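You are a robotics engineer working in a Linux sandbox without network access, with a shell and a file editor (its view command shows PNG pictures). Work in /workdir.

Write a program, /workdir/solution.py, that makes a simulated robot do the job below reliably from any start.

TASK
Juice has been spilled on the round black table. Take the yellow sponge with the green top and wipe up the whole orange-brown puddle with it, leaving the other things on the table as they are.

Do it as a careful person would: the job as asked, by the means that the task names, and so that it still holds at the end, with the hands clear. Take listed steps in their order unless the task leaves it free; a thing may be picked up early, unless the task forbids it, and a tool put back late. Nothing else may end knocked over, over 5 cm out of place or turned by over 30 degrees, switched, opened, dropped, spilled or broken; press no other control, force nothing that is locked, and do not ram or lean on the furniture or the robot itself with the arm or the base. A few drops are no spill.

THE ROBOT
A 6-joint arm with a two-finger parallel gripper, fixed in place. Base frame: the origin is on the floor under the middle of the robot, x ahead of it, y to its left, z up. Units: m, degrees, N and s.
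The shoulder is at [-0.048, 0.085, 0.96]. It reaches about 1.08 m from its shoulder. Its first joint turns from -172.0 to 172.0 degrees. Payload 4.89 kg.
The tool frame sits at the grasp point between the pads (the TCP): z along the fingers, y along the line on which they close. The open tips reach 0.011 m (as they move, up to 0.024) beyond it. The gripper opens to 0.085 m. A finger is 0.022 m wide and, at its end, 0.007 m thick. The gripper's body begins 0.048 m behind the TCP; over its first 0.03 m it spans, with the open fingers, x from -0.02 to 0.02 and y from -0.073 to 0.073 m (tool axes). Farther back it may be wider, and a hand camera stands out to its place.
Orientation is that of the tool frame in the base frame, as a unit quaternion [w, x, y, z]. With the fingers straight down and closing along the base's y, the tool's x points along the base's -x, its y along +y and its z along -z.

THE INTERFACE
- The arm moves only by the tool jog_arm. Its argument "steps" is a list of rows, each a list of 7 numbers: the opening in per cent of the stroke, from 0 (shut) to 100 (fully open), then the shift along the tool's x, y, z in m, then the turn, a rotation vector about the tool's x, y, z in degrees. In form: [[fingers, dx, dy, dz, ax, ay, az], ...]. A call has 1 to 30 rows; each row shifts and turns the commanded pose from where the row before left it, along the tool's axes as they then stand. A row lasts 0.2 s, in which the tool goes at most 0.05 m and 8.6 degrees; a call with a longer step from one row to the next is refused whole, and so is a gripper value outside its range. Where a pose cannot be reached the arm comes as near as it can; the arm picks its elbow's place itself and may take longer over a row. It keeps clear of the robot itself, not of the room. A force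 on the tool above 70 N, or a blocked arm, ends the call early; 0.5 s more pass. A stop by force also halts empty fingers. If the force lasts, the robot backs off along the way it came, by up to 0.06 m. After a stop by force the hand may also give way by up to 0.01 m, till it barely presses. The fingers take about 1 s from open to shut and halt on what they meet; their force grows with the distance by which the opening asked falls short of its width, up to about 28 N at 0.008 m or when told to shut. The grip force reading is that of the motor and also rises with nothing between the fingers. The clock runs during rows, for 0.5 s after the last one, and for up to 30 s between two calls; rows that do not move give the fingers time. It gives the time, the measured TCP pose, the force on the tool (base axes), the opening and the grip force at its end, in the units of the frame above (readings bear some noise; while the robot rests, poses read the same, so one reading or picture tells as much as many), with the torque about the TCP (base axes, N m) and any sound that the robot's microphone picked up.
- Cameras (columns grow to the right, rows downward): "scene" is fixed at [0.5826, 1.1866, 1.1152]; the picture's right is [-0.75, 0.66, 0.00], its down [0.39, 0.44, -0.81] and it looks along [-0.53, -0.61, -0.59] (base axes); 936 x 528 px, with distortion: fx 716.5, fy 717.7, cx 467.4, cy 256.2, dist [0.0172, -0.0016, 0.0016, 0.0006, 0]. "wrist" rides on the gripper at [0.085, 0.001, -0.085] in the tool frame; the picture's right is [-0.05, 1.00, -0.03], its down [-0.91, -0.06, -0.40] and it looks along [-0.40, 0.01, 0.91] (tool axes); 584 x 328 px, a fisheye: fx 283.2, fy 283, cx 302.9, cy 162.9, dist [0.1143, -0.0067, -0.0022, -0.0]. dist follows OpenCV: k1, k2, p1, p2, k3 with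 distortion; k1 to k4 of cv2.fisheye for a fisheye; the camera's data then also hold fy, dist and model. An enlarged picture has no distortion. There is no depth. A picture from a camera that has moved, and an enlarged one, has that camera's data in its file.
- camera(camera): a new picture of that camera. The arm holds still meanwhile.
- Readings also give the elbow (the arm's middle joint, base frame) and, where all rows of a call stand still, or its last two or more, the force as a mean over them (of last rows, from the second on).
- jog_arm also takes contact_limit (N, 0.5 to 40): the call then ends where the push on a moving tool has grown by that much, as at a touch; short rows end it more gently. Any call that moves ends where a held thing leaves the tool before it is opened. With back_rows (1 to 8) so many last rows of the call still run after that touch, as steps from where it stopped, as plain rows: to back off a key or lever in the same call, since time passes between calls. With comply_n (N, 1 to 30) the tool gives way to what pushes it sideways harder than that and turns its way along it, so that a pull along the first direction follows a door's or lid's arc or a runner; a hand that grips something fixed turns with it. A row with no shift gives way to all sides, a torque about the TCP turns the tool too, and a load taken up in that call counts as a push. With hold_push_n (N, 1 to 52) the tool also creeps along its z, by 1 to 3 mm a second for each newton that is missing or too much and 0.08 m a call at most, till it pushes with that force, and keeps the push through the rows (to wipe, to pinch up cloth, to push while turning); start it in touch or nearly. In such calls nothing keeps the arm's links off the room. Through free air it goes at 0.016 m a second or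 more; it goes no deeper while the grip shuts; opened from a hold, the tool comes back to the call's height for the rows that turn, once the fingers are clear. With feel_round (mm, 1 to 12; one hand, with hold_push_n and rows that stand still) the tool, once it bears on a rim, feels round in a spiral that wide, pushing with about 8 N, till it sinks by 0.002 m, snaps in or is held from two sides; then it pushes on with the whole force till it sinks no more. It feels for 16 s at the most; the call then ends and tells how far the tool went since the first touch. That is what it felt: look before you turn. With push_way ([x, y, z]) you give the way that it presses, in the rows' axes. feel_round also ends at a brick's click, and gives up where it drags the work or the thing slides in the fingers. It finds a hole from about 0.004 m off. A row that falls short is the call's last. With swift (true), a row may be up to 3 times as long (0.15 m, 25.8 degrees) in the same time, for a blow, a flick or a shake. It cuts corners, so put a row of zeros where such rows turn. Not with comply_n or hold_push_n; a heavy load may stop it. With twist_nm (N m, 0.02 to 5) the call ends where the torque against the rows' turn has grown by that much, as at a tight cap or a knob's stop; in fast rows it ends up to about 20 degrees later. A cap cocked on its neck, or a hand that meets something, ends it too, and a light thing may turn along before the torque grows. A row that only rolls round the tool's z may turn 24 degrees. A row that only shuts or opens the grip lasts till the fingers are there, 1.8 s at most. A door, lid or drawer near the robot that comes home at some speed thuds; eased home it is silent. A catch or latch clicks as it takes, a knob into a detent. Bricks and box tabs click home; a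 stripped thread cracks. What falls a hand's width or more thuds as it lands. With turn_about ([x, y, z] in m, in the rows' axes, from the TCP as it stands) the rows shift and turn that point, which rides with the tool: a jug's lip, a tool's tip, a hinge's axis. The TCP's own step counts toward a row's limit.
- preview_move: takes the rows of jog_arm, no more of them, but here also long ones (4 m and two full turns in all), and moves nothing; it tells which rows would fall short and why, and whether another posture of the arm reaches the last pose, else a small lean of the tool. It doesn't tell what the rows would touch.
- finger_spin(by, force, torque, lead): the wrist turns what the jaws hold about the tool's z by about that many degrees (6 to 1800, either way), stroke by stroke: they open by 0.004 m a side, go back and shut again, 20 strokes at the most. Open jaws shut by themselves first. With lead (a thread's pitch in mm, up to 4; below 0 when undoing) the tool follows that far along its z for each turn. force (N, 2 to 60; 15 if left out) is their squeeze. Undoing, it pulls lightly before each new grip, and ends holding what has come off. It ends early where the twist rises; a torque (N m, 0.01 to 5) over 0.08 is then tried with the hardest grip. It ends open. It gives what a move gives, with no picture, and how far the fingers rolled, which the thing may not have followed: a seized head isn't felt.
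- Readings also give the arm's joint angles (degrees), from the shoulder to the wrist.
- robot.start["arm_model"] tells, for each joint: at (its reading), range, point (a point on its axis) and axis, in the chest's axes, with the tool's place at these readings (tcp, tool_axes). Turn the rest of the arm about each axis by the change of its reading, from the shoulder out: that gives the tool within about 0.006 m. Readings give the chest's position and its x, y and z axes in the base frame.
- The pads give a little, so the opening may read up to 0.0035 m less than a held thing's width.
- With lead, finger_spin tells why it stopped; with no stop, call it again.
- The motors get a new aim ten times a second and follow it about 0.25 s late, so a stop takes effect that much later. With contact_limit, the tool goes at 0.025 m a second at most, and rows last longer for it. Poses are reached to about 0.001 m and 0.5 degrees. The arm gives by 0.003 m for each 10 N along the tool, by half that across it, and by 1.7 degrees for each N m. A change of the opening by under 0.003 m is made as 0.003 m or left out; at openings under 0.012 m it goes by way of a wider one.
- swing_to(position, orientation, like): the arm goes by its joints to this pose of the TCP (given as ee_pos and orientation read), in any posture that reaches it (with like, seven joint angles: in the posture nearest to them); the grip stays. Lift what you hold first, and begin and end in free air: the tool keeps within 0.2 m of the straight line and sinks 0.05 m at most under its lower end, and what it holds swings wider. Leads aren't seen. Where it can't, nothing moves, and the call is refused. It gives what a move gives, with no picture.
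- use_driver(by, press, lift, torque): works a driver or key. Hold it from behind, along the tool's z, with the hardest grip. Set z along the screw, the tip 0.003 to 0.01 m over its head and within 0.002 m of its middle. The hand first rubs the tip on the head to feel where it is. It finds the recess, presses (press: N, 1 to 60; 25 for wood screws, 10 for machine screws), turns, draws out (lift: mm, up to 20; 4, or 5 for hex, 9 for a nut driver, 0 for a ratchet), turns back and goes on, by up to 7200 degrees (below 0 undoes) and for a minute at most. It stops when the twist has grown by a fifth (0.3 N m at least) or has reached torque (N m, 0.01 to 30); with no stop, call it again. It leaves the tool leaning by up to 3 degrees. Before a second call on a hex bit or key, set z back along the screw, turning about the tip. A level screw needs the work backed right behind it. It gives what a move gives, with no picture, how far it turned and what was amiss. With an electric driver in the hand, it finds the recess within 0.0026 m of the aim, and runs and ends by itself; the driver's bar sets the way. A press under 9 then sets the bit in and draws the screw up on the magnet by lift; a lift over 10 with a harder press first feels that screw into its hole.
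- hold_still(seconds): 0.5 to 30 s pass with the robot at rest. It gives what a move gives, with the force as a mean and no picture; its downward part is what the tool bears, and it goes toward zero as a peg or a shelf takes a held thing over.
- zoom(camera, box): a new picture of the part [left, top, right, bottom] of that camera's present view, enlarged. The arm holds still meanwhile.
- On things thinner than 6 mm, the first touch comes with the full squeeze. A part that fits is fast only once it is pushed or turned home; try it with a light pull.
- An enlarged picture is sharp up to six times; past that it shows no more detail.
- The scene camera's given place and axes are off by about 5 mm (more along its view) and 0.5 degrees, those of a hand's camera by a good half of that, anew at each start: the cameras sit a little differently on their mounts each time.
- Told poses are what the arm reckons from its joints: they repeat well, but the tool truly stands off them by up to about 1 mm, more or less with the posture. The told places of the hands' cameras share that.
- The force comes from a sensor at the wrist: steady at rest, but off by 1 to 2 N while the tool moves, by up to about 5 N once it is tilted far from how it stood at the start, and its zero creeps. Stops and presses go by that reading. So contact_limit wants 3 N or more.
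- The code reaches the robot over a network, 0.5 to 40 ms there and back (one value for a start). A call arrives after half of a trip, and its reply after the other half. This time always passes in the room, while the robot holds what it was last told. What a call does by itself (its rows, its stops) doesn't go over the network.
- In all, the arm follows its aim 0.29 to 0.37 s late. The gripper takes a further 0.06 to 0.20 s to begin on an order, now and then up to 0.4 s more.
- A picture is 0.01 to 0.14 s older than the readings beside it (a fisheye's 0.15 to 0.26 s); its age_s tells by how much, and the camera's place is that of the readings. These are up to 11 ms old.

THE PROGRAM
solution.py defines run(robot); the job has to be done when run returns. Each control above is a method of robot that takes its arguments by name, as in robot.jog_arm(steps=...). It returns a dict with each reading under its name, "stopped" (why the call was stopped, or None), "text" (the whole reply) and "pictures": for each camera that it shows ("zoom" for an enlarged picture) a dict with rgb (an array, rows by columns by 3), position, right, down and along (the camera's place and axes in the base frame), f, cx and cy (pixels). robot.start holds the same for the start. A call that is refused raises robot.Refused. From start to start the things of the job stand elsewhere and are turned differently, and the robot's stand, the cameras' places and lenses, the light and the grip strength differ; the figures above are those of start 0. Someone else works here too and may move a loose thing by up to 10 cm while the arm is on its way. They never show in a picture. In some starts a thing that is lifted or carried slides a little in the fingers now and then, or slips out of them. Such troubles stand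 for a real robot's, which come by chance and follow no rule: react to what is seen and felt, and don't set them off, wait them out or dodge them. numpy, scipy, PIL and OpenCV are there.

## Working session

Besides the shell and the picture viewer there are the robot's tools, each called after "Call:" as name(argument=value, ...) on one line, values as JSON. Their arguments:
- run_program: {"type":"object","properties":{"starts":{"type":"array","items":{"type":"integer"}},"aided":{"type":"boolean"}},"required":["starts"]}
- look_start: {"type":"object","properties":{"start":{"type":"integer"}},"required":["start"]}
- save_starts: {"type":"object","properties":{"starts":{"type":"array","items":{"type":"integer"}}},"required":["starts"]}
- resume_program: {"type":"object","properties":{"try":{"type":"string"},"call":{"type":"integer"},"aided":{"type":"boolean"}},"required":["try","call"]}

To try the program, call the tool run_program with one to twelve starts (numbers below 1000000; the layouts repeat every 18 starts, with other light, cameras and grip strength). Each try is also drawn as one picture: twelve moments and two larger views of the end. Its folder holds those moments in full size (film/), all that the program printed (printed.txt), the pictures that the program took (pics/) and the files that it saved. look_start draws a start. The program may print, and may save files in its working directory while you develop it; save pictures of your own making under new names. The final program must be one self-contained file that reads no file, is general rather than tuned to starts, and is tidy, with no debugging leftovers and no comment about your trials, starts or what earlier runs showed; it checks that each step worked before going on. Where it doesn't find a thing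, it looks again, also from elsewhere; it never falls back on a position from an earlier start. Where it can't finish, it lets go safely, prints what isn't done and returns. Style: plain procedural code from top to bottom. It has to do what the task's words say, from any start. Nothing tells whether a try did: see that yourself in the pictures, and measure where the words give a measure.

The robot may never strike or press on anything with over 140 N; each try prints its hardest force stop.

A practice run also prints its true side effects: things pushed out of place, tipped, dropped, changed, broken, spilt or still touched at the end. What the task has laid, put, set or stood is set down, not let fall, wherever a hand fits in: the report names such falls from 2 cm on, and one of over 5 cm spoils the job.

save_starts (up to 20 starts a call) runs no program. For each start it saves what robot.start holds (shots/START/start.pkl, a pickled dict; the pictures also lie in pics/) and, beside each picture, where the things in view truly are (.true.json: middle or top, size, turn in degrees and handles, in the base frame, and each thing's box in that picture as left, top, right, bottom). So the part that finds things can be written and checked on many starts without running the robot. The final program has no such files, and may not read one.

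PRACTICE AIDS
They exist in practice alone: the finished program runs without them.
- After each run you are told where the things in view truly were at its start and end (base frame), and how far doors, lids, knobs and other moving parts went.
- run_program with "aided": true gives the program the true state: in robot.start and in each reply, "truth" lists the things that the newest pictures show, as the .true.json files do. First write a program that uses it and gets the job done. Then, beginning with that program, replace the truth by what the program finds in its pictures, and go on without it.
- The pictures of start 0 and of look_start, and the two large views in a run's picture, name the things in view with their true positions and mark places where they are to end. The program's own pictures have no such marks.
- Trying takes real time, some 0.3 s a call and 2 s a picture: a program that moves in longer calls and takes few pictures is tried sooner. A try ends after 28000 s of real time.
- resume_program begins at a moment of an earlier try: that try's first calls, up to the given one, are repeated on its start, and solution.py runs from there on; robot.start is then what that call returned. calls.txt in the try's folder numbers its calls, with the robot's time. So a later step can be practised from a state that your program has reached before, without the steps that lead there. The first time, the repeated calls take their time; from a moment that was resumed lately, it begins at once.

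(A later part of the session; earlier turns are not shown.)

View /workdir/pics/grip.png

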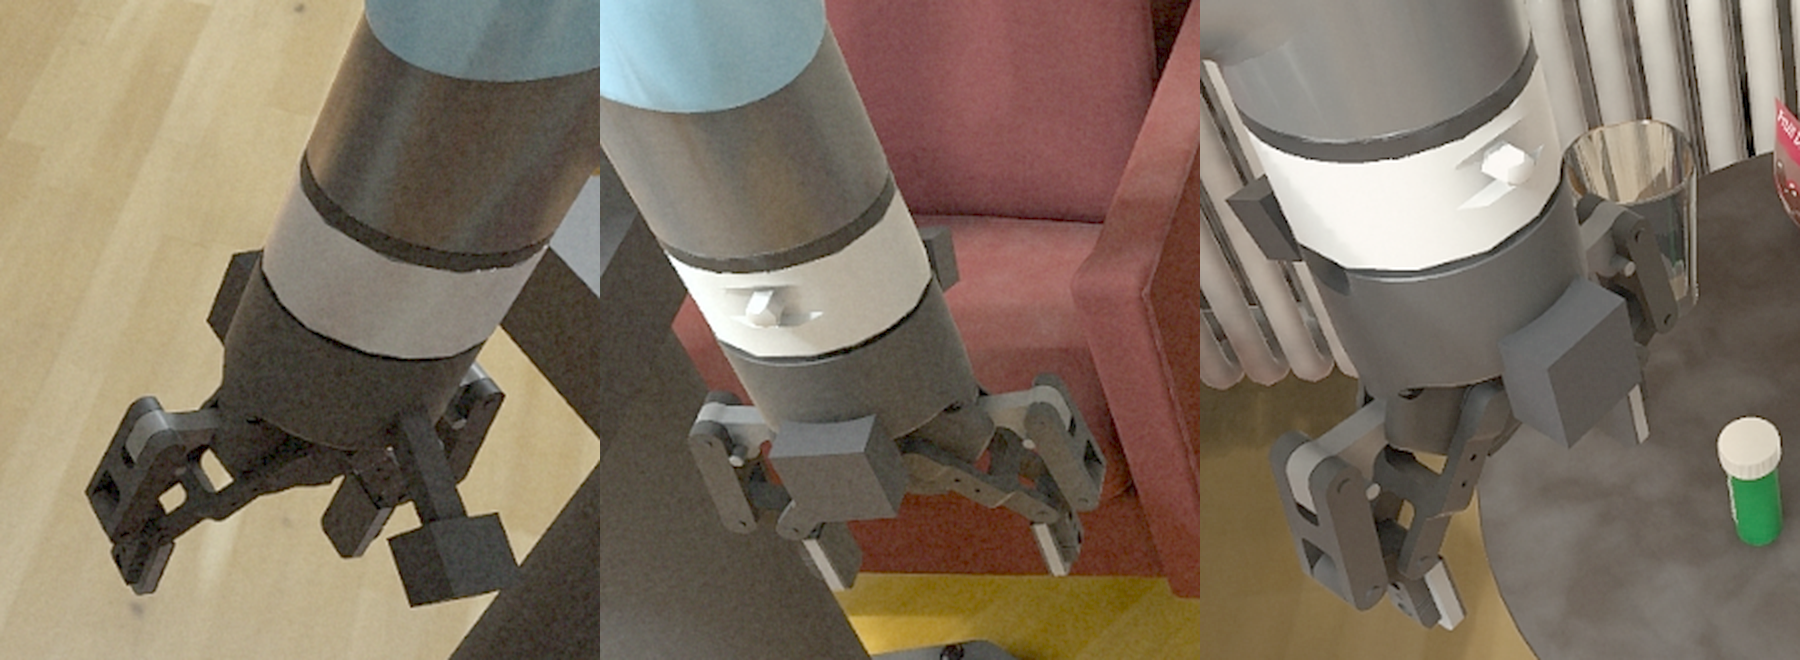

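```bash
cd /workdir; cat > dev/lib0.py <<'E'
import numpy as np, cv2, pickle
from scipy.spatial.transform import Rotation as Rot
def ori(heading,lean,side=0):
    return (Rot.from_euler('z',heading+180,degrees=True)*Rot.from_euler('x',180+side,degrees=True)*Rot.from_euler('y',-lean,degrees=True))
def pose(r):
    w,x,y,z=r['orientation']; return np.array(r['ee_pos']),Rot.from_quat([x,y,z,w])
S={}
def show(tag,r):
    S['r']=r
    print(tag,'t',r['time'],'p',r['ee_pos'],'F',r['wrist_force'],'T',r['wrist_torque'],'w',r['gripper_width'],'g',r['grasp_force'],'q',r['joint angles'],'stop',r['stopped'],list(r['pictures']))
    return r
def path(robot,pts,R1,grip,step=.04,tag='',**kw):
    p,R=pose(S['r']); rows=[]
    for p1 in pts:
        p1=np.array(p1,float); w=(R.inv()*R1).as_rotvec()
        n=max(1,int(np.ceil(max(np.linalg.norm(p1-p)/step,np.degrees(np.linalg.norm(w))/8))))
        d=(p1-p)/n
        for i in range(n):
            rows.append([grip,*R.inv().apply(d),*np.degrees(w/n)]); R=R*Rot.from_rotvec(w/n)
        p=p1
    for i in range(0,len(rows),30):
        r=show(tag,robot.jog_arm(steps=[[float(v) for v in x] for x in rows[i:i+30]],**kw))
    return r
E
cat dev/lib0.py > solution.py; cat >> solution.py <<'E'
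def run(robot):
    S['r']=robot.start
    print(robot.start['truth'])
    T=robot.start['truth']; T=T['things'] if isinstance(T,dict) else T
    sp=[t for t in T if t['name']=='sponge'][0]
    c=np.array(sp['corners'])[:,:2]; L=max([c[1]-c[0],c[2]-c[1]],key=np.linalg.norm)
    xy=np.array(sp['centre'][:2]); z=sp['top_z']-.032
    d=xy-[.06,0]
    if L@d<0:L=-L
    h=np.degrees(np.arctan2(L[1],L[0]))
    r=path(robot,[[.2,.83,z+.25]],ori(80,0),100,tag='look'); print(r['text'])
    r=path(robot,[[*xy,z+.13]],ori(h,20),100,tag='above')
    r=path(robot,[[*xy,z+.031]],ori(h,20),100,step=.02,tag='down')
    for g in (80,75,70,65,60,55):
        show(f'grip{g}',robot.jog_arm(steps=[[g,0,0,0,0,0,0]]*2))
    robot.zoom(camera='scene',box=[340,330,570,480])
    r=path(robot,[[*xy,z+.13]],ori(h,20),g,step=.02,tag='lift')
    P=np.array([.125,.935]); R=ori(86,20)
    r=path(robot,[[*P,z+.13],[*P,z+.045]],R,g,tag='over')
    show('still',robot.hold_still(seconds=.5))
    for k in range(7):
        r=path(robot,[[*P,z+.035-.002*k]],R,g,tag='press')
        if r['wrist_force'][2]>15:break
    robot.zoom(camera='scene',box=[520,330,750,480])
    r=path(robot,[[*P,z+.1],[.15,.8,z+.2]],R,g,tag='away')
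    robot.zoom(camera='scene',box=[520,330,750,480])
    print(r['truth'])
E
```

```text
(no output)
```

Call:
run_program(starts=[0], aided=true)

```text
start 0: the program ran to its end; ended at 31 s after 23 calls; force stops 0; side effects: sponge is still touched; sponge was laid on the spill, not wiped over it; picture: runs/002_start0/film.png
truly, at the start (base frame, m): sponge middle [0.285, 0.808, 0.57]; tube cap middle [0.088, 0.677, 0.632], turned -20.0 degrees; vitamin tube middle [0.088, 0.677, 0.595], turned -20.0 degrees; appointment card middle [0.158, 0.774, 0.554], turned -15.0 degrees
truly, at the end (base frame, m): sponge middle [0.15, 0.802, 0.726]; tube cap middle [0.088, 0.677, 0.632], turned -20.0 degrees; appointment card middle [0.158, 0.774, 0.554], turned -15.0 degrees; vitamin tube middle [0.088, 0.677, 0.595], turned -20.0 degrees; sweet bag middle [-0.082, 0.876, 0.609], turned -15.0 degrees; round table middle [0.09, 0.818, 0.279], turned -10.0 degrees; drinking glass middle [-0.119, 0.757, 0.617], turned -30.0 degrees; felt fox middle [-0.116, 0.944, 0.595], turned -10.0 degrees
3] T [-0.12, 0.15, 0.04] w 0.0483 g 4.5 q [76.9, 83.4, 0.0, 39.8, 143.0, 86.7, -8.7] stop None []
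press t 22.9 p [0.1246, 0.935, 0.5893] F [0.5, -0.1, 0.5] T [0.04, 0.1, 0.04] w 0.0483 g 4.9 q [77.1, 84.6, 0.0, 39.3, 143.9, 87.1, -8.3] stop None []
press t 23.8 p [0.1252, 0.9353, 0.5877] F [-0.3, 0.1, 2.2] T [-0.06, 0.06, 0.0] w 0.049 g 5.7 q [77.0, 84.9, 0.0, 38.8, 143.7, 87.0, -8.3] stop None []
press t 24.7 p [0.1249, 0.9351, 0.5866] F [0.3, 1.0, 3.4] T [-0.12, 0.09, 0.01] w 0.049 g 5.9 q [77.0, 85.0, 0.0, 38.5, 143.3, 86.8, -8.3] stop None []
press t 25.6 p [0.1253, 0.9355, 0.5841] F [-0.3, 0.2, 5.1] T [-0.03, 0.11, 0.02] w 0.0493 g 6.2 q [77.0, 85.4, 0.0, 38.0, 143.1, 87.0, -8.9] stop None []
press t 26.6 p [0.1248, 0.9356, 0.5825] F [0.1, -0.5, 6.9] T [0.04, 0.07, 0.01] w 0.0493 g 7.3 q [77.0, 85.6, 0.0, 38.0, 143.5, 87.0, -8.3] stop None []
press t 27.5 p [0.1254, 0.9349, 0.5808] F [0.1, 1.0, 9.7] T [-0.06, 0.13, 0.04] w 0.0496 g 8.2 q [77.0, 85.7, 0.0, 38.1, 143.7, 86.8, -8.4] stop None []
press t 28.4 p [0.1248, 0.9355, 0.5795] F [0.7, 0.4, 13.6] T [-0.04, 0.12, 0.03] w 0.05 g 8.2 q [77.0, 86.0, 0.0, 37.8, 143.8, 86.9, -8.3] stop None []
away t 30.6 p [0.1504, 0.8009, 0.7464] F [0.1, 1.0, -1.0] T [-0.09, 0.08, -0.01] w 0.0483 g 4.8 q [72.6, 52.8, 0.0, 81.6, 153.4, 85.5, -13.1] stop None []
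[{'name': 'sponge', 'centre': [0.15, 0.802, 0.726], 'corners': [[0.184, 0.844, 0.714], [0.122, 0.848, 0.714], [0.116, 0.761, 0.714], [0.178, 0.757, 0.713]], 'top_z': 0.744}, {'name': 'tube cap', 'centre': [0.088, 0.677, 0.632], 'size': [0.035, 0.035, 0.014], 'yaw': -20.0, 'tilt': 0, 'foot_top_z': [0.625, 0.639]}, {'name': 'appointment card', 'centre': [0.158, 0.774, 0.554], 'size': [0.085, 0.06, 0.001], 'yaw': -15.0, 'tilt': 0, 'foot_top_z': [0.554, 0.555]}, {'name': 'vitamin tube', 'centre': [0.088, 0.677, 0.595], 'size': [0.029, 0.029, 0.082], 'yaw': -20.0, 'tilt': 0, 'foot_top_z': [0.554, 0.636]}, {'name': 'sweet bag', 'centre': [-0.082, 0.876, 0.609], 'size': [0.075, 0.03, 0.11], 'yaw': -15.0, 'tilt': 0, 'foot_top_z': [0.554, 0.664]}, {'name': 'round table', 'centre': [0.09, 0.818, 0.279], 'size': [0.582, 0.582, 0.55], 'yaw': -10.0, 'tilt': 0, 'foot_top_z': [0.004, 0.554]}, {'name': 'drinking glass', 'centre': [-0.119, 0.757, 0.617], 'size': [0.086, 0.085, 0.125], 'yaw': -30.0, 'tilt': 0, 'foot_top_z': [0.554, 0.679]}, {'name': 'felt fox', 'centre': [-0.116, 0.944, 0.595], 'size': [0.055, 0.05, 0.082], 'yaw': -10.0, 'tilt': 0, 'foot_top_z': [0.554, 0.636]}]
```

```bash
cd /workdir/runs/002_start0; ls . pics film; head -c 4200 printed.txt | tail -c 3500; head -5 calls.txt | cut -c1-200
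```

```text
.:
calls.txt
film
film.png
pics
printed.txt
solution.py

film:
00_0s.png
01_5s.png
02_5s.png
03_12s.png
04_12s.png
05_18s.png
06_18s.png
07_24s.png
08_24s.png
09_31s.png
10_31s.png
11_31s.png

pics:
000_scene.json
000_scene.png
000_wrist.json
000_wrist.png
012_zoom.json
012_zoom.png
025_zoom.json
025_zoom.png
028_zoom.json
028_zoom.png
1 q [71.3, 58.8, 0.0, 51.1, 109.7, 90.1, -8.8] stop None []
time: 2.9
ee_pos: [0.2003, 0.8298, 0.8039]
orientation: [-0.001, -0.643, 0.766, -0.002]
wrist_force: [-0.1, -0.3, 0.0]
wrist_torque: [0.05, -0.02, 0.0]
gripper_width: 0.0853
grasp_force: 0.1
joint angles: [71.3, 58.8, 0.0, 51.1, 109.7, 90.1, -8.8]
elbow: [0.17, 0.347, 1.1801]
joints allow a turn about the tool's z of: [180.0, -160.0]
chest position: [-0.0002, -0.0001, 0.9598]
chest axes: [[1.0, 0.0001, 0.0], [-0.0001, 1.0, 0.0], [0.0, 0.0, 1.0]]
above t 5.5 p [0.2843, 0.8088, 0.6843] F [0.7, 0.7, -0.7] T [-0.07, 0.15, 0.04] w 0.0853 g 0.0 q [59.6, 65.3, 0.0, 60.4, 127.3, 70.1, -85.6] stop None []
down t 7.2 p [0.2852, 0.8081, 0.5848] F [0.2, 0.5, -0.3] T [-0.05, 0.06, 0.0] w 0.0853 g 0.1 q [59.5, 75.1, 0.0, 56.4, 133.1, 70.1, -85.6] stop None []
grip80 t 8.7 p [0.2857, 0.8076, 0.5846] F [0.4, 0.7, 0.1] T [-0.08, 0.09, 0.03] w 0.0683 g 0.1 q [59.3, 75.1, 0.0, 56.6, 133.3, 69.8, -85.8] stop None []
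grip75 t 10.0 p [0.2857, 0.8076, 0.5847] F [0.3, 0.6, 0.4] T [-0.09, 0.08, 0.03] w 0.0643 g 0.4 q [59.3, 75.1, 0.0, 56.6, 133.3, 69.8, -85.8] stop None []
grip70 t 11.6 p [0.2857, 0.8076, 0.585] F [0.5, 0.5, 1.6] T [-0.08, 0.08, 0.02] w 0.0595 g 3.2 q [59.3, 75.0, 0.0, 56.7, 133.3, 69.8, -85.8] stop None []
grip65 t 13.6 p [0.286, 0.8079, 0.5853] F [0.6, 0.2, 3.0] T [-0.1, 0.08, 0.02] w 0.0547 g 4.7 q [59.3, 75.0, 0.0, 56.6, 133.2, 69.8, -85.8] stop None []
grip60 t 14.9 p [0.2857, 0.8084, 0.5858] F [1.0, -0.2, 3.3] T [-0.11, 0.08, 0.02] w 0.0527 g 4.7 q [59.4, 75.0, 0.0, 56.5, 133.2, 69.8, -85.7] stop None []
grip55 t 16.2 p [0.2861, 0.8083, 0.5862] F [0.8, -0.4, 3.6] T [-0.07, 0.1, 0.02] w 0.0479 g 7.2 q [59.3, 75.0, 0.0, 56.5, 133.2, 69.8, -85.8] stop None []
lift t 18.0 p [0.2844, 0.8078, 0.6825] F [0.2, 0.7, -0.6] T [-0.07, 0.1, 0.01] w 0.0483 g 4.9 q [59.6, 65.4, 0.0, 60.3, 127.0, 70.2, -85.5] stop None []
over t 20.9 p [0.1248, 0.9353, 0.6] F [0.3, 0.8, -0.6] T [-0.07, 0.08, 0.01] w 0.0483 g 4.2 q [77.0, 83.4, 0.0, 39.8, 142.9, 86.7, -8.7] stop None []
still t 21.9 p [0.1248, 0.9351, 0.5997] F [0.8, 1.0, -0.3] T [-0.12, 0.15, 0.04] w 0.0483 g 4.5 q [76.9, 83.4, 0.0, 39.8, 143.0, 86.7, -8.7] stop None []
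press t 22.9 p [0.1246, 0.935, 0.5893] F [0.5, -0.1, 0.5] T [0.04, 0.1, 0.04] w 0.0483 g 4.9 q [77.1, 84.6, 0.0, 39.3, 143.9, 87.1, -8.3] stop None []
press t 23.8 p [0.1252, 0.9353, 0.5877] F [-0.3, 0.1, 2.2] T [-0.06, 0.06, 0.0] w 0.049 g 5.7 q [77.0, 84.9, 0.0, 38.8, 143.7, 87.0, -8.3] stop None []
press t 24.7 p [0.1249, 0.9351, 0.5866] F [0.3, 1.0, 3.4] T [-0.12, 0.09, 0.01] w 0.049 g 5.9 q [77.0, 85.0, 0.0, 38.5, 143.3, 86.8, -8.3] stop None []
press t 25.6 p [0.1253, 0.9355, 0.5841] F [-0.3, 0.2, 5.1] T [-0.03, 0.11, 0.02] w 0.0493 g 6.2 q [77.0, 85.4, 0.0, 38.0, 143.1, 87.0, -8.9] stop None []
press t 26.6 p [0.1248, 0.9356, 0.5825] F [0.1, -0.5, 6.9] T [0.04, 0.07, 0.01] w 0.0493 g 7.3 q [77.0, 85.6, 0.0, 38.0, 143.5, 87.0, -8.3] stop None []
press t 27.5 p [0.1254, 0.9349, 0.5808] F [0.1, 1.0, 9.7] T [-0.06, 0.13, 0.04] w 0.0496 g 8.2 q [77.0, 85.7, 0.0, 38.1, 143.7, 86.8, -8.4] stop None []
press t 28.4 p [0.1248, 0.9355, 0.5795] F [0.7, 0.4, 13.6] T [-0.04, 0.12, 0.03] w 0.05 g 8.2 q [77.0, 86.0, 0.0, 37.8, 143.8, 86.9, -8.3] stop None []
away t 30.6 p [0.1504, 0.8009, 0.7464] F [0.1, 1.0, -1.0] T [-0.09, 0.08, -0.01] w 0.0483 g 4.8 q [72.6, 52.8, 0.0, 81.6, 153.4, 85.5, -13.1] stop None []
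[{'name': 'sponge', 'centre': [0.15, 0.802, 0.726], 'corners': [[0.184, 0.844,1 2.9 s jog_arm
2 5.5 s jog_arm
3 7.2 s jog_arm
4 8.7 s jog_arm
5 10.0 s jog_arm
```

View /workdir/runs/002_start0/film.png

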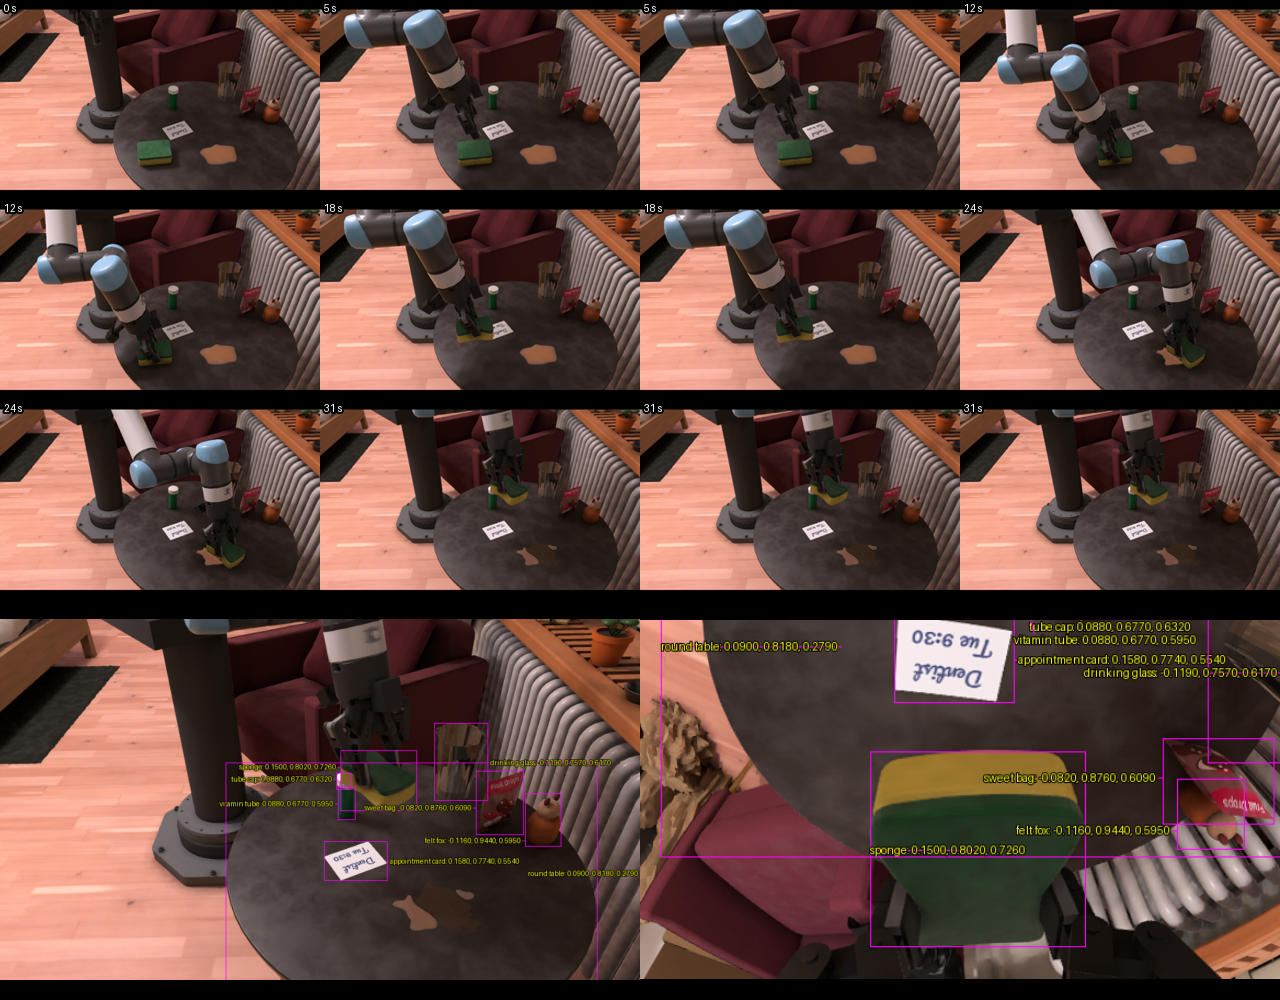

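```bash
cd /workdir; cat > dev/mont.py <<'E'
import sys
from PIL import Image, ImageDraw
out,cols,w=sys.argv[1],int(sys.argv[2]),int(sys.argv[3]); fs=sys.argv[4:]
ims=[Image.open(f).convert('RGB') for f in fs]
ims=[i.resize((w,round(i.height*w/i.width)),Image.LANCZOS) for i in ims]
h=max(i.height for i in ims)
M=Image.new('RGB',(w*cols,h*((len(ims)+cols-1)//cols)))
for k,i in enumerate(ims):
    ImageDraw.Draw(i).text((3,3),fs[k].replace('runs/','').replace('pics/',''),fill=(0,255,255)); M.paste(i,(k%cols*w,k//cols*h))
M.save(out)
E
cat runs/002_start0/pics/028_zoom.json; file runs/002_start0/pics/028_zoom.png; python3 dev/mont.py pics/z.png 2 800 runs/002_start0/pics/*zoom.png
```

```text
{"position": [0.5826, 1.1866, 1.1152], "right": [-0.7514, 0.6599, 0.0], "down": [0.3872, 0.4409, -0.8097], "along": [-0.5343, -0.6084, -0.5868], "f": 2520.9, "cx": -119.6, "cy": -257.8, "age_s": 0.025}bash: file: command not found
```

View /workdir/pics/z.png

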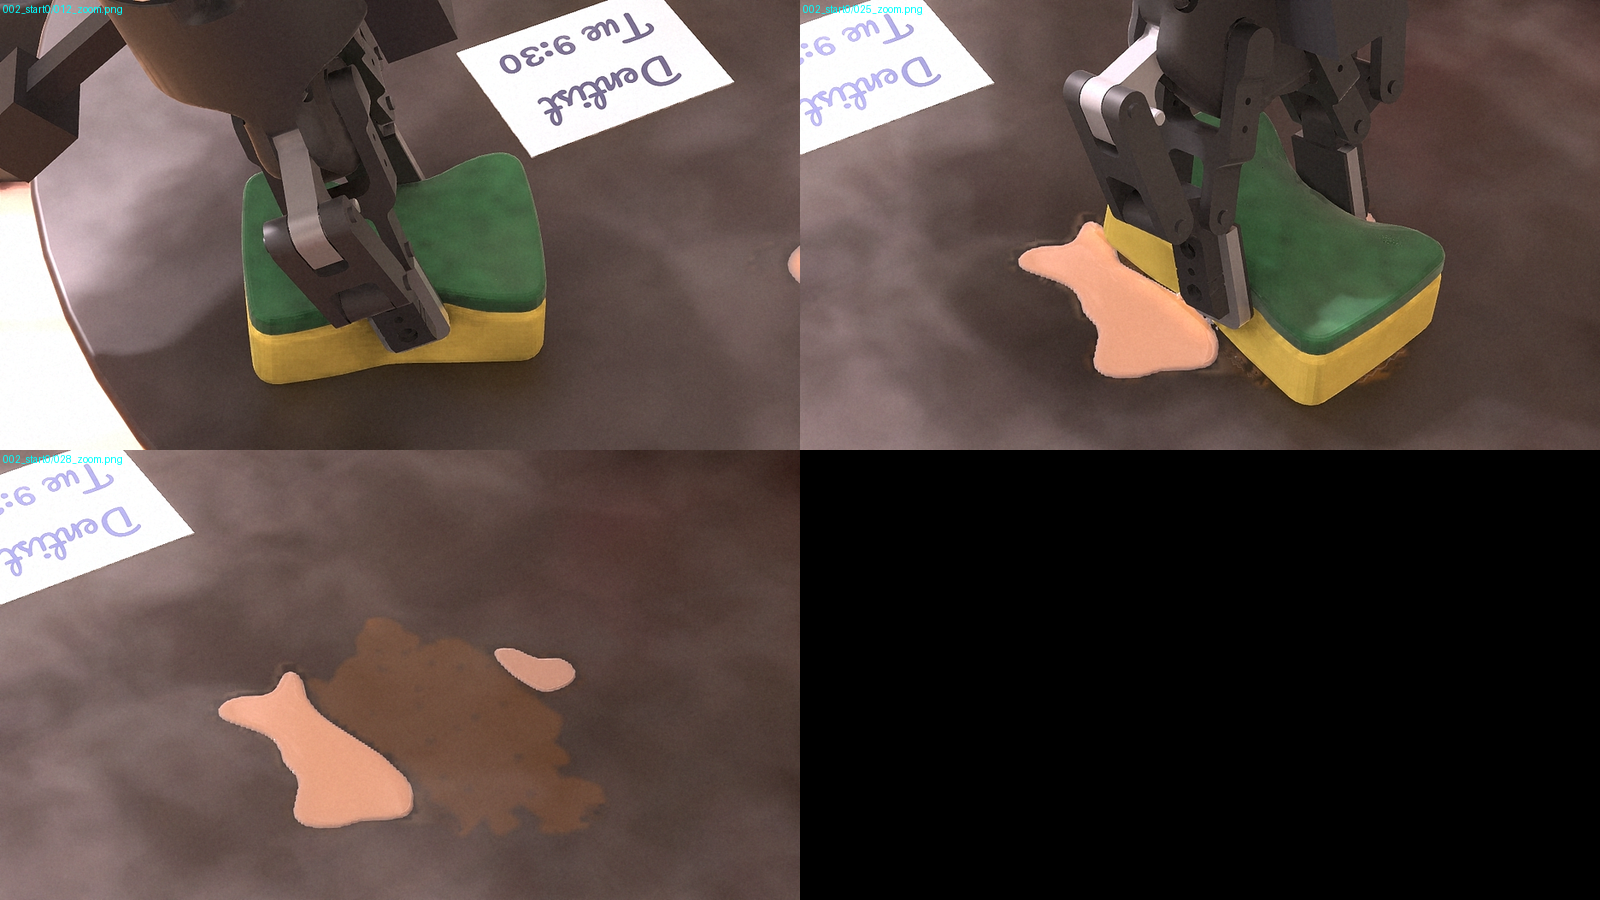

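```bash
cd /workdir; cat runs/002_start0/calls.txt | sed -n 9,16p; cat dev/lib0.py > solution.py; cat >> solution.py <<'E'
def run(robot):
    S['r']=robot.start
    z=.554; g=55
    P=np.array([.125,.935]); R=ori(86,20)
    u=np.array([np.cos(np.radians(86)),np.sin(np.radians(86))]); v=np.array([-u[1],u[0]])
    for k,(a,b) in enumerate([((0,-.06),(0,.06)),((.015,.06),(.015,-.06)),((-.015,-.06),(-.015,.06)),((0,.06),(0,-.06)),((0,-.06),(0,.06)),((0,.06),(0,-.06))]):
        A=P+a[0]*u+a[1]*v; B=P+b[0]*u+b[1]*v
        r=path(robot,[[*A,z+.06]],R,g,tag='over')
        r=path(robot,[[*A,z+.029]],R,g,step=.01,tag='press')
        r=path(robot,[[*B,z+.029]],R,g,step=.008,tag='wipe')
        if k==0:
            robot.zoom(camera='scene',box=[520,330,790,480]); robot.camera(camera='wrist')
        r=path(robot,[[*B,z+.1],[.11,.92,z+.2]],R,g,tag='away')
        robot.zoom(camera='scene',box=[520,330,790,480])
        print([t for t in robot.camera(camera='wrist')['truth'] if t['name']=='sponge'])
E
```

```text
9 16.2 s jog_arm
10 16.2 s zoom
11 18.0 s jog_arm
12 20.9 s jog_arm
13 21.9 s hold_still
14 22.9 s jog_arm
15 23.8 s jog_arm
16 24.7 s jog_arm
```

Call:
resume_program(try="002_start0", call=12, aided=true)

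```text
start 0: the program ran to its end; ended at 74 s after 38 calls; force stops 0; side effects: sponge is still touched; picture: runs/003_start0/film.png
truly, at the start (base frame, m): sponge middle [0.285, 0.808, 0.57]; tube cap middle [0.088, 0.677, 0.632], turned -20.0 degrees; vitamin tube middle [0.088, 0.677, 0.595], turned -20.0 degrees; appointment card middle [0.158, 0.774, 0.554], turned -15.0 degrees
truly, at the end (base frame, m): sponge middle [0.109, 0.922, 0.731]; sweet bag middle [-0.082, 0.876, 0.609], turned -15.0 degrees; appointment card middle [0.158, 0.774, 0.554], turned -15.0 degrees; tube cap middle [0.088, 0.677, 0.632], turned -20.0 degrees; felt fox middle [-0.116, 0.944, 0.595], turned -10.0 degrees; vitamin tube middle [0.088, 0.677, 0.595], turned -20.0 degrees; round table middle [0.09, 0.818, 0.279], turned -10.0 degrees; drinking glass middle [-0.119, 0.757, 0.617], turned -30.0 degrees
tre': [0.109, 0.922, 0.73], 'corners': [[0.143, 0.963, 0.718], [0.081, 0.967, 0.718], [0.075, 0.881, 0.718], [0.137, 0.876, 0.717]], 'top_z': 0.748}]
over t 48.6 p [0.0653, 0.9391, 0.6135] F [0.6, 0.9, -0.7] T [-0.09, 0.12, 0.02] w 0.0483 g 5.0 q [81.0, 82.3, 0.0, 39.9, 141.8, 88.3, -4.7] stop None []
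press t 50.5 p [0.0654, 0.9396, 0.5857] F [0.4, -0.4, 3.4] T [-0.01, 0.1, 0.02] w 0.049 g 6.6 q [81.1, 85.6, 0.0, 37.4, 143.1, 88.4, -4.3] stop None []
wipe t 54.3 p [0.1832, 0.9316, 0.5832] F [-3.3, 1.0, 5.0] T [-0.05, 0.2, 0.02] w 0.049 g 5.9 q [73.1, 85.8, 0.0, 37.5, 143.1, 85.4, -11.9] stop None []
away t 56.2 p [0.1114, 0.9195, 0.7507] F [0.1, 0.8, -0.8] T [-0.07, 0.07, -0.02] w 0.0483 g 4.9 q [77.6, 66.3, 0.0, 52.2, 138.0, 87.0, -8.1] stop None []
[{'name': 'sponge', 'centre': [0.111, 0.921, 0.731], 'corners': [[0.145, 0.962, 0.719], [0.083, 0.967, 0.718], [0.077, 0.88, 0.718], [0.139, 0.876, 0.718]], 'top_z': 0.749}]
over t 57.8 p [0.1853, 0.931, 0.6148] F [0.3, 0.7, -0.7] T [-0.06, 0.09, 0.02] w 0.0483 g 4.8 q [72.9, 82.1, 0.0, 40.1, 141.5, 85.4, -12.6] stop None []
press t 59.3 p [0.1851, 0.9311, 0.5855] F [0.2, 0.0, 4.1] T [-0.06, 0.11, 0.01] w 0.049 g 6.3 q [73.0, 85.4, 0.0, 38.0, 143.3, 85.8, -12.0] stop None []
wipe t 63.2 p [0.0666, 0.9394, 0.5832] F [3.9, 0.5, 5.2] T [-0.03, 0.0, -0.01] w 0.049 g 5.9 q [81.1, 86.0, 0.0, 37.1, 143.1, 88.8, -4.4] stop None []
away t 65.0 p [0.1092, 0.9201, 0.7497] F [0.2, 0.9, -0.5] T [-0.1, 0.08, 0.0] w 0.0483 g 5.2 q [77.8, 66.5, 0.0, 51.7, 137.5, 87.0, -7.7] stop None []
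[{'name': 'sponge', 'centre': [0.109, 0.922, 0.73], 'corners': [[0.143, 0.963, 0.717], [0.081, 0.968, 0.718], [0.074, 0.881, 0.718], [0.136, 0.876, 0.717]], 'top_z': 0.748}]
over t 66.5 p [0.0648, 0.9395, 0.6151] F [0.1, 0.6, -0.8] T [-0.06, 0.07, 0.0] w 0.0483 g 4.4 q [81.1, 82.2, 0.0, 39.7, 141.5, 88.4, -4.6] stop None []
press t 68.1 p [0.0658, 0.9406, 0.5854] F [0.2, 0.9, 4.0] T [-0.14, 0.07, 0.01] w 0.049 g 6.3 q [81.0, 85.7, 0.0, 37.4, 143.4, 88.1, -4.6] stop None []
wipe t 71.8 p [0.1844, 0.9314, 0.5841] F [-3.4, 0.9, 4.2] T [-0.04, 0.07, 0.0] w 0.049 g 6.4 q [73.0, 85.6, 0.0, 37.7, 143.2, 85.4, -12.2] stop None []
away t 73.7 p [0.1101, 0.9205, 0.7507] F [0.3, 0.5, -0.7] T [-0.02, 0.08, 0.0] w 0.0483 g 5.1 q [77.9, 66.5, 0.0, 51.6, 137.6, 87.5, -7.7] stop None []
[{'name': 'sponge', 'centre': [0.109, 0.922, 0.731], 'corners': [[0.144, 0.963, 0.718], [0.082, 0.968, 0.718], [0.075, 0.881, 0.718], [0.137, 0.876, 0.718]], 'top_z': 0.748}]
```

```bash
cd /workdir; ls runs/003_start0/pics/*.png; python3 dev/mont.py pics/z.png 3 600 $(ls runs/003_start0/pics/*zoom.png | tail -7) $(ls runs/003_start0/pics/*wrist.png | tail -7 | head -2)
```

```text
runs/003_start0/pics/021_zoom.png
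runs/003_start0/pics/022_wrist.png
runs/003_start0/pics/025_zoom.png
runs/003_start0/pics/026_wrist.png
runs/003_start0/pics/032_zoom.png
runs/003_start0/pics/033_wrist.png
runs/003_start0/pics/040_zoom.png
runs/003_start0/pics/041_wrist.png
runs/003_start0/pics/047_zoom.png
runs/003_start0/pics/048_wrist.png
runs/003_start0/pics/055_zoom.png
runs/003_start0/pics/056_wrist.png
runs/003_start0/pics/062_zoom.png
runs/003_start0/pics/063_wrist.png
```

View /workdir/pics/z.png

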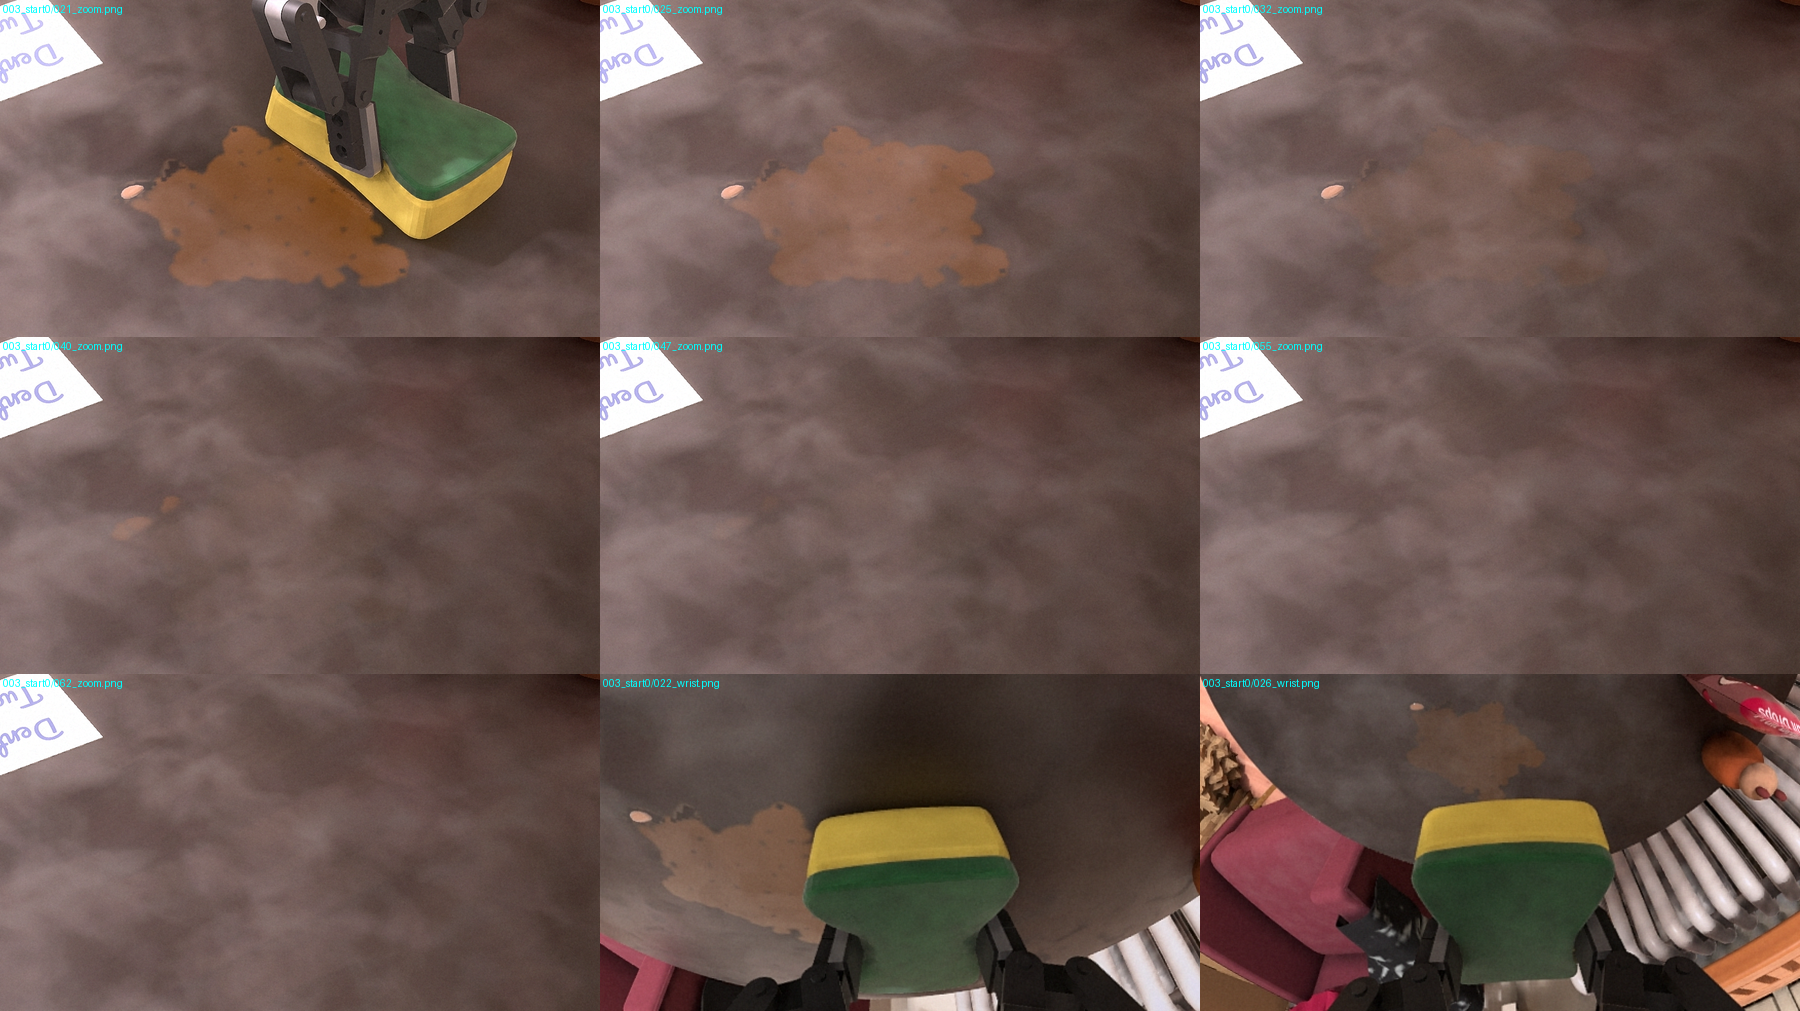

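```bash
cd /workdir; cat dev/lib0.py > solution.py; cat >> solution.py <<'E'
def run(robot):
    S['r']=robot.start
    out=[]
    def sp(r):
        s=[t for t in r['truth'] if t['name']=='sponge'][0]
        c=np.array(s['corners'])[:,:2]; L=max([c[1]-c[0],c[2]-c[1]],key=np.linalg.norm)
        xy=np.array(s['centre'][:2]); d=xy-[.06,0]; d/=np.linalg.norm(d)
        if L@d<0:L=-L
        return xy,s['top_z']-.032,d,np.degrees(np.arctan2(L[1],L[0]))
    def snap(cam='wrist'):
        r=robot.camera(camera=cam); out.append((r['pictures'][cam],r['truth'])); return r
    out.append((robot.start['pictures']['scene'],robot.start['truth']))
    xy,z,d,h=sp(robot.start); az=np.degrees(np.arctan2(d[1],d[0])); v=np.array([-d[1],d[0]])
    path(robot,[[*(xy-.2*d),z+.3]],ori(az,0),100,tag='look'); snap()
    path(robot,[[*(xy-.2*d+.2*v),z+.3]],ori(az+10,0),100,tag='look'); r=snap()
    xy,z,d,h=sp(r)
    rr=np.linalg.norm(xy-[.06,0]); xy=xy-d*max(0,rr-.9)
    path(robot,[[*xy,z+.13]],ori(h,20),100,tag='above'); snap()
    path(robot,[[*xy,z+.07]],ori(h,20),100,tag='above'); snap()
    pickle.dump(out,open('views.pkl','wb'))
E
sed -i 's/^    print(tag,/    if r["stopped"]: print(tag,/' solution.py
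```

```text
(no output)
```

Call:
run_program(starts=[0,1,2,3,4,5,6,7,8], aided=true)

```text
start 0: the program ran to its end; ended at 8 s after 8 calls; force stops 0; side effects: sponge was laid on the spill, not wiped over it; picture: runs/004_start0/film.png
truly, at the start (base frame, m): sponge middle [0.285, 0.808, 0.57]; tube cap middle [0.088, 0.677, 0.632], turned -20.0 degrees; vitamin tube middle [0.088, 0.677, 0.595], turned -20.0 degrees; appointment card middle [0.158, 0.774, 0.554], turned -15.0 degrees
truly, at the end (base frame, m): sponge middle [0.285, 0.808, 0.57]; appointment card middle [0.158, 0.774, 0.554], turned -15.0 degrees; tube cap middle [0.088, 0.677, 0.632], turned -20.0 degrees; vitamin tube middle [0.088, 0.677, 0.595], turned -20.0 degrees; round table middle [0.09, 0.818, 0.279], turned -10.0 degrees; sweet bag middle [-0.082, 0.876, 0.609], turned -15.0 degrees; drinking glass middle [-0.119, 0.757, 0.617], turned -30.0 degrees; felt fox middle [-0.116, 0.944, 0.595], turned -10.0 degrees

start 1: the program ran to its end; ended at 8 s after 8 calls; force stops 0; side effects: sponge was laid on the spill, not wiped over it; picture: runs/004_start1/film.png
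truly, at the start (base frame, m): sponge middle [0.214, 0.943, 0.566]; tube cap middle [0.037, 0.645, 0.628], turned -20.0 degrees; vitamin tube middle [0.037, 0.645, 0.59], turned -20.0 degrees
truly, at the end (base frame, m): sponge middle [0.214, 0.943, 0.566]; appointment card middle [0.108, 0.742, 0.55], turned -15.0 degrees; round table middle [0.04, 0.786, 0.274], turned -10.0 degrees; tube cap middle [0.037, 0.645, 0.628], turned -20.0 degrees; vitamin tube middle [0.037, 0.645, 0.59], turned -20.0 degrees; drinking glass middle [-0.17, 0.726, 0.612], turned -30.0 degrees

start 2: the program ran to its end; ended at 8 s after 8 calls; force stops 0; side effects: sponge was laid on the spill, not wiped over it; picture: runs/004_start2/film.png
truly, at the start (base frame, m): sponge middle [0.414, 0.752, 0.56]; drinking glass middle [0.019, 0.682, 0.607], turned -41.0 degrees; tube cap middle [0.208, 0.564, 0.622], turned -31.0 degrees; vitamin tube middle [0.208, 0.564, 0.585], turned -31.0 degrees; sweet bag middle [0.078, 0.791, 0.599], turned -26.0 degrees
truly, at the end (base frame, m): sponge middle [0.414, 0.752, 0.56]; appointment card middle [0.295, 0.646, 0.544], turned -26.0 degrees; round table middle [0.237, 0.702, 0.269], turned -21.0 degrees; tube cap middle [0.208, 0.564, 0.622], turned -31.0 degrees; vitamin tube middle [0.208, 0.564, 0.585], turned -31.0 degrees; sweet bag middle [0.078, 0.791, 0.599], turned -26.0 degrees; felt fox middle [0.058, 0.864, 0.585], turned -21.0 degrees; drinking glass middle [0.019, 0.682, 0.607], turned -41.0 degrees

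start 3: the program ran to its end; ended at 8 s after 8 calls; force stops 0; side effects: sponge was laid on the spill, not wiped over it; picture: runs/004_start3/film.png
truly, at the start (base frame, m): sponge middle [0.381, 0.855, 0.564]; tube cap middle [0.158, 0.626, 0.626], turned -25.0 degrees; drinking glass middle [-0.04, 0.727, 0.61], turned -35.0 degrees; vitamin tube middle [0.158, 0.626, 0.589], turned -25.0 degrees; sweet bag middle [0.009, 0.842, 0.603], turned -20.0 degrees; appointment card middle [0.237, 0.716, 0.548], turned -20.0 degrees; felt fox middle [-0.018, 0.913, 0.589], turned -15.0 degrees
truly, at the end (base frame, m): sponge middle [0.381, 0.855, 0.564]; appointment card middle [0.237, 0.716, 0.548], turned -20.0 degrees; round table middle [0.174, 0.766, 0.273], turned -15.0 degrees; tube cap middle [0.158, 0.626, 0.626], turned -25.0 degrees; vitamin tube middle [0.158, 0.626, 0.589], turned -25.0 degrees; sweet bag middle [0.009, 0.842, 0.603], turned -20.0 degrees; felt fox middle [-0.018, 0.913, 0.589], turned -15.0 degrees; drinking glass middle [-0.04, 0.727, 0.61], turned -35.0 degrees

start 4: the program ran to its end; ended at 8 s after 8 calls; force stops 0; side effects: sponge was laid on the spill, not wiped over it; picture: runs/004_start4/film.png
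truly, at the start (base frame, m): sponge middle [0.474, 0.852, 0.572]; tube cap middle [0.228, 0.637, 0.634], turned -32.0 degrees; vitamin tube middle [0.228, 0.637, 0.597], turned -32.0 degrees; drinking glass middle [0.043, 0.76, 0.619], turned -42.0 degrees; appointment card middle [0.318, 0.717, 0.556], turned -27.0 degrees; sweet bag middle [0.105, 0.868, 0.611], turned -27.0 degrees
truly, at the end (base frame, m): sponge middle [0.474, 0.852, 0.572]; appointment card middle [0.318, 0.717, 0.556], turned -27.0 degrees; round table middle [0.261, 0.774, 0.281], turned -22.0 degrees; tube cap middle [0.228, 0.637, 0.634], turned -32.0 degrees; vitamin tube middle [0.228, 0.637, 0.597], turned -32.0 degrees; sweet bag middle [0.105, 0.868, 0.611], turned -27.0 degrees; felt fox middle [0.086, 0.941, 0.597], turned -22.0 degrees; drinking glass middle [0.043, 0.76, 0.619], turned -42.0 degrees

start 5: the program ran to its end; ended at 9 s after 8 calls; force stops 0; side effects: sponge was laid on the spill, not wiped over it; picture: runs/004_start5/film.png
truly, at the start (base frame, m): sponge middle [0.29, 0.854, 0.569]; drinking glass middle [-0.1, 0.722, 0.615], turned -30.0 degrees; flower pot middle [-0.504, 0.782, 0.795], turned -40.0 degrees
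truly, at the end (base frame, m): sponge middle [0.29, 0.854, 0.569]; appointment card middle [0.177, 0.736, 0.553], turned -15.0 degrees; round table middle [0.11, 0.78, 0.277], turned -10.0 degrees; tube cap middle [0.106, 0.639, 0.63], turned -20.0 degrees; vitamin tube middle [0.106, 0.639, 0.593], turned -20.0 degrees; sweet bag middle [-0.062, 0.84, 0.607], turned -15.0 degrees; felt fox middle [-0.095, 0.908, 0.593], turned -10.0 degrees; drinking glass middle [-0.1, 0.722, 0.615], turned -30.0 degrees

start 6: the program ran to its end; ended at 9 s after 8 calls; force stops 0; side effects: sponge was laid on the spill, not wiped over it; picture: runs/004_start6/film.png
truly, at the start (base frame, m): sponge middle [0.464, 0.774, 0.568]; drinking glass middle [0.046, 0.708, 0.615], turned -42.0 degrees; tube cap middle [0.232, 0.587, 0.63], turned -32.0 degrees; vitamin tube middle [0.232, 0.587, 0.593], turned -32.0 degrees; sweet bag middle [0.106, 0.817, 0.607], turned -27.0 degrees
truly, at the end (base frame, m): sponge middle [0.464, 0.774, 0.568]; appointment card middle [0.321, 0.668, 0.553], turned -27.0 degrees; round table middle [0.263, 0.724, 0.277], turned -22.0 degrees; tube cap middle [0.232, 0.587, 0.63], turned -32.0 degrees; vitamin tube middle [0.232, 0.587, 0.593], turned -32.0 degrees; sweet bag middle [0.106, 0.817, 0.607], turned -27.0 degrees; felt fox middle [0.087, 0.89, 0.593], turned -22.0 degrees; drinking glass middle [0.046, 0.708, 0.615], turned -42.0 degrees

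start 7: the program ran to its end; ended at 7 s after 8 calls; force stops 0; side effects: sponge was laid on the spill, not wiped over it; picture: runs/004_start7/film.png
truly, at the start (base frame, m): sponge middle [0.384, 0.88, 0.571]; tube cap middle [0.168, 0.64, 0.633], turned -23.0 degrees; vitamin tube middle [0.168, 0.64, 0.595], turned -23.0 degrees; appointment card middle [0.244, 0.733, 0.555], turned -18.0 degrees; drinking glass middle [-0.034, 0.734, 0.617], turned -33.0 degrees
truly, at the end (base frame, m): sponge middle [0.384, 0.88, 0.571]; appointment card middle [0.244, 0.733, 0.555], turned -18.0 degrees; round table middle [0.179, 0.78, 0.279], turned -13.0 degrees; tube cap middle [0.168, 0.64, 0.633], turned -23.0 degrees; vitamin tube middle [0.168, 0.64, 0.595], turned -23.0 degrees; felt fox middle [-0.018, 0.92, 0.595], turned -13.0 degrees; drinking glass middle [-0.034, 0.734, 0.617], turned -33.0 degrees

start 8: the program ran to its end; ended at 10 s after 8 calls; force stops 0; side effects: sponge was laid on the spill, not wiped over it; picture: runs/004_start8/film.png
truly, at the start (base frame, m): sponge middle [0.371, 0.762, 0.574]; drinking glass middle [-0.034, 0.69, 0.62], turned -38.0 degrees; tube cap middle [0.16, 0.581, 0.636], turned -28.0 degrees; sweet bag middle [0.02, 0.802, 0.612], turned -23.0 degrees; vitamin tube middle [0.16, 0.581, 0.598], turned -28.0 degrees; felt fox middle [-0.004, 0.874, 0.598], turned -18.0 degrees; appointment card middle [0.244, 0.668, 0.558], turned -23.0 degrees; round table middle [0.182, 0.72, 0.282], turned -18.0 degrees
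truly, at the end (base frame, m): sponge middle [0.371, 0.762, 0.574]; appointment card middle [0.244, 0.668, 0.558], turned -23.0 degrees; round table middle [0.182, 0.72, 0.282], turned -18.0 degrees; drinking glass middle [-0.034, 0.69, 0.62], turned -38.0 degrees
```

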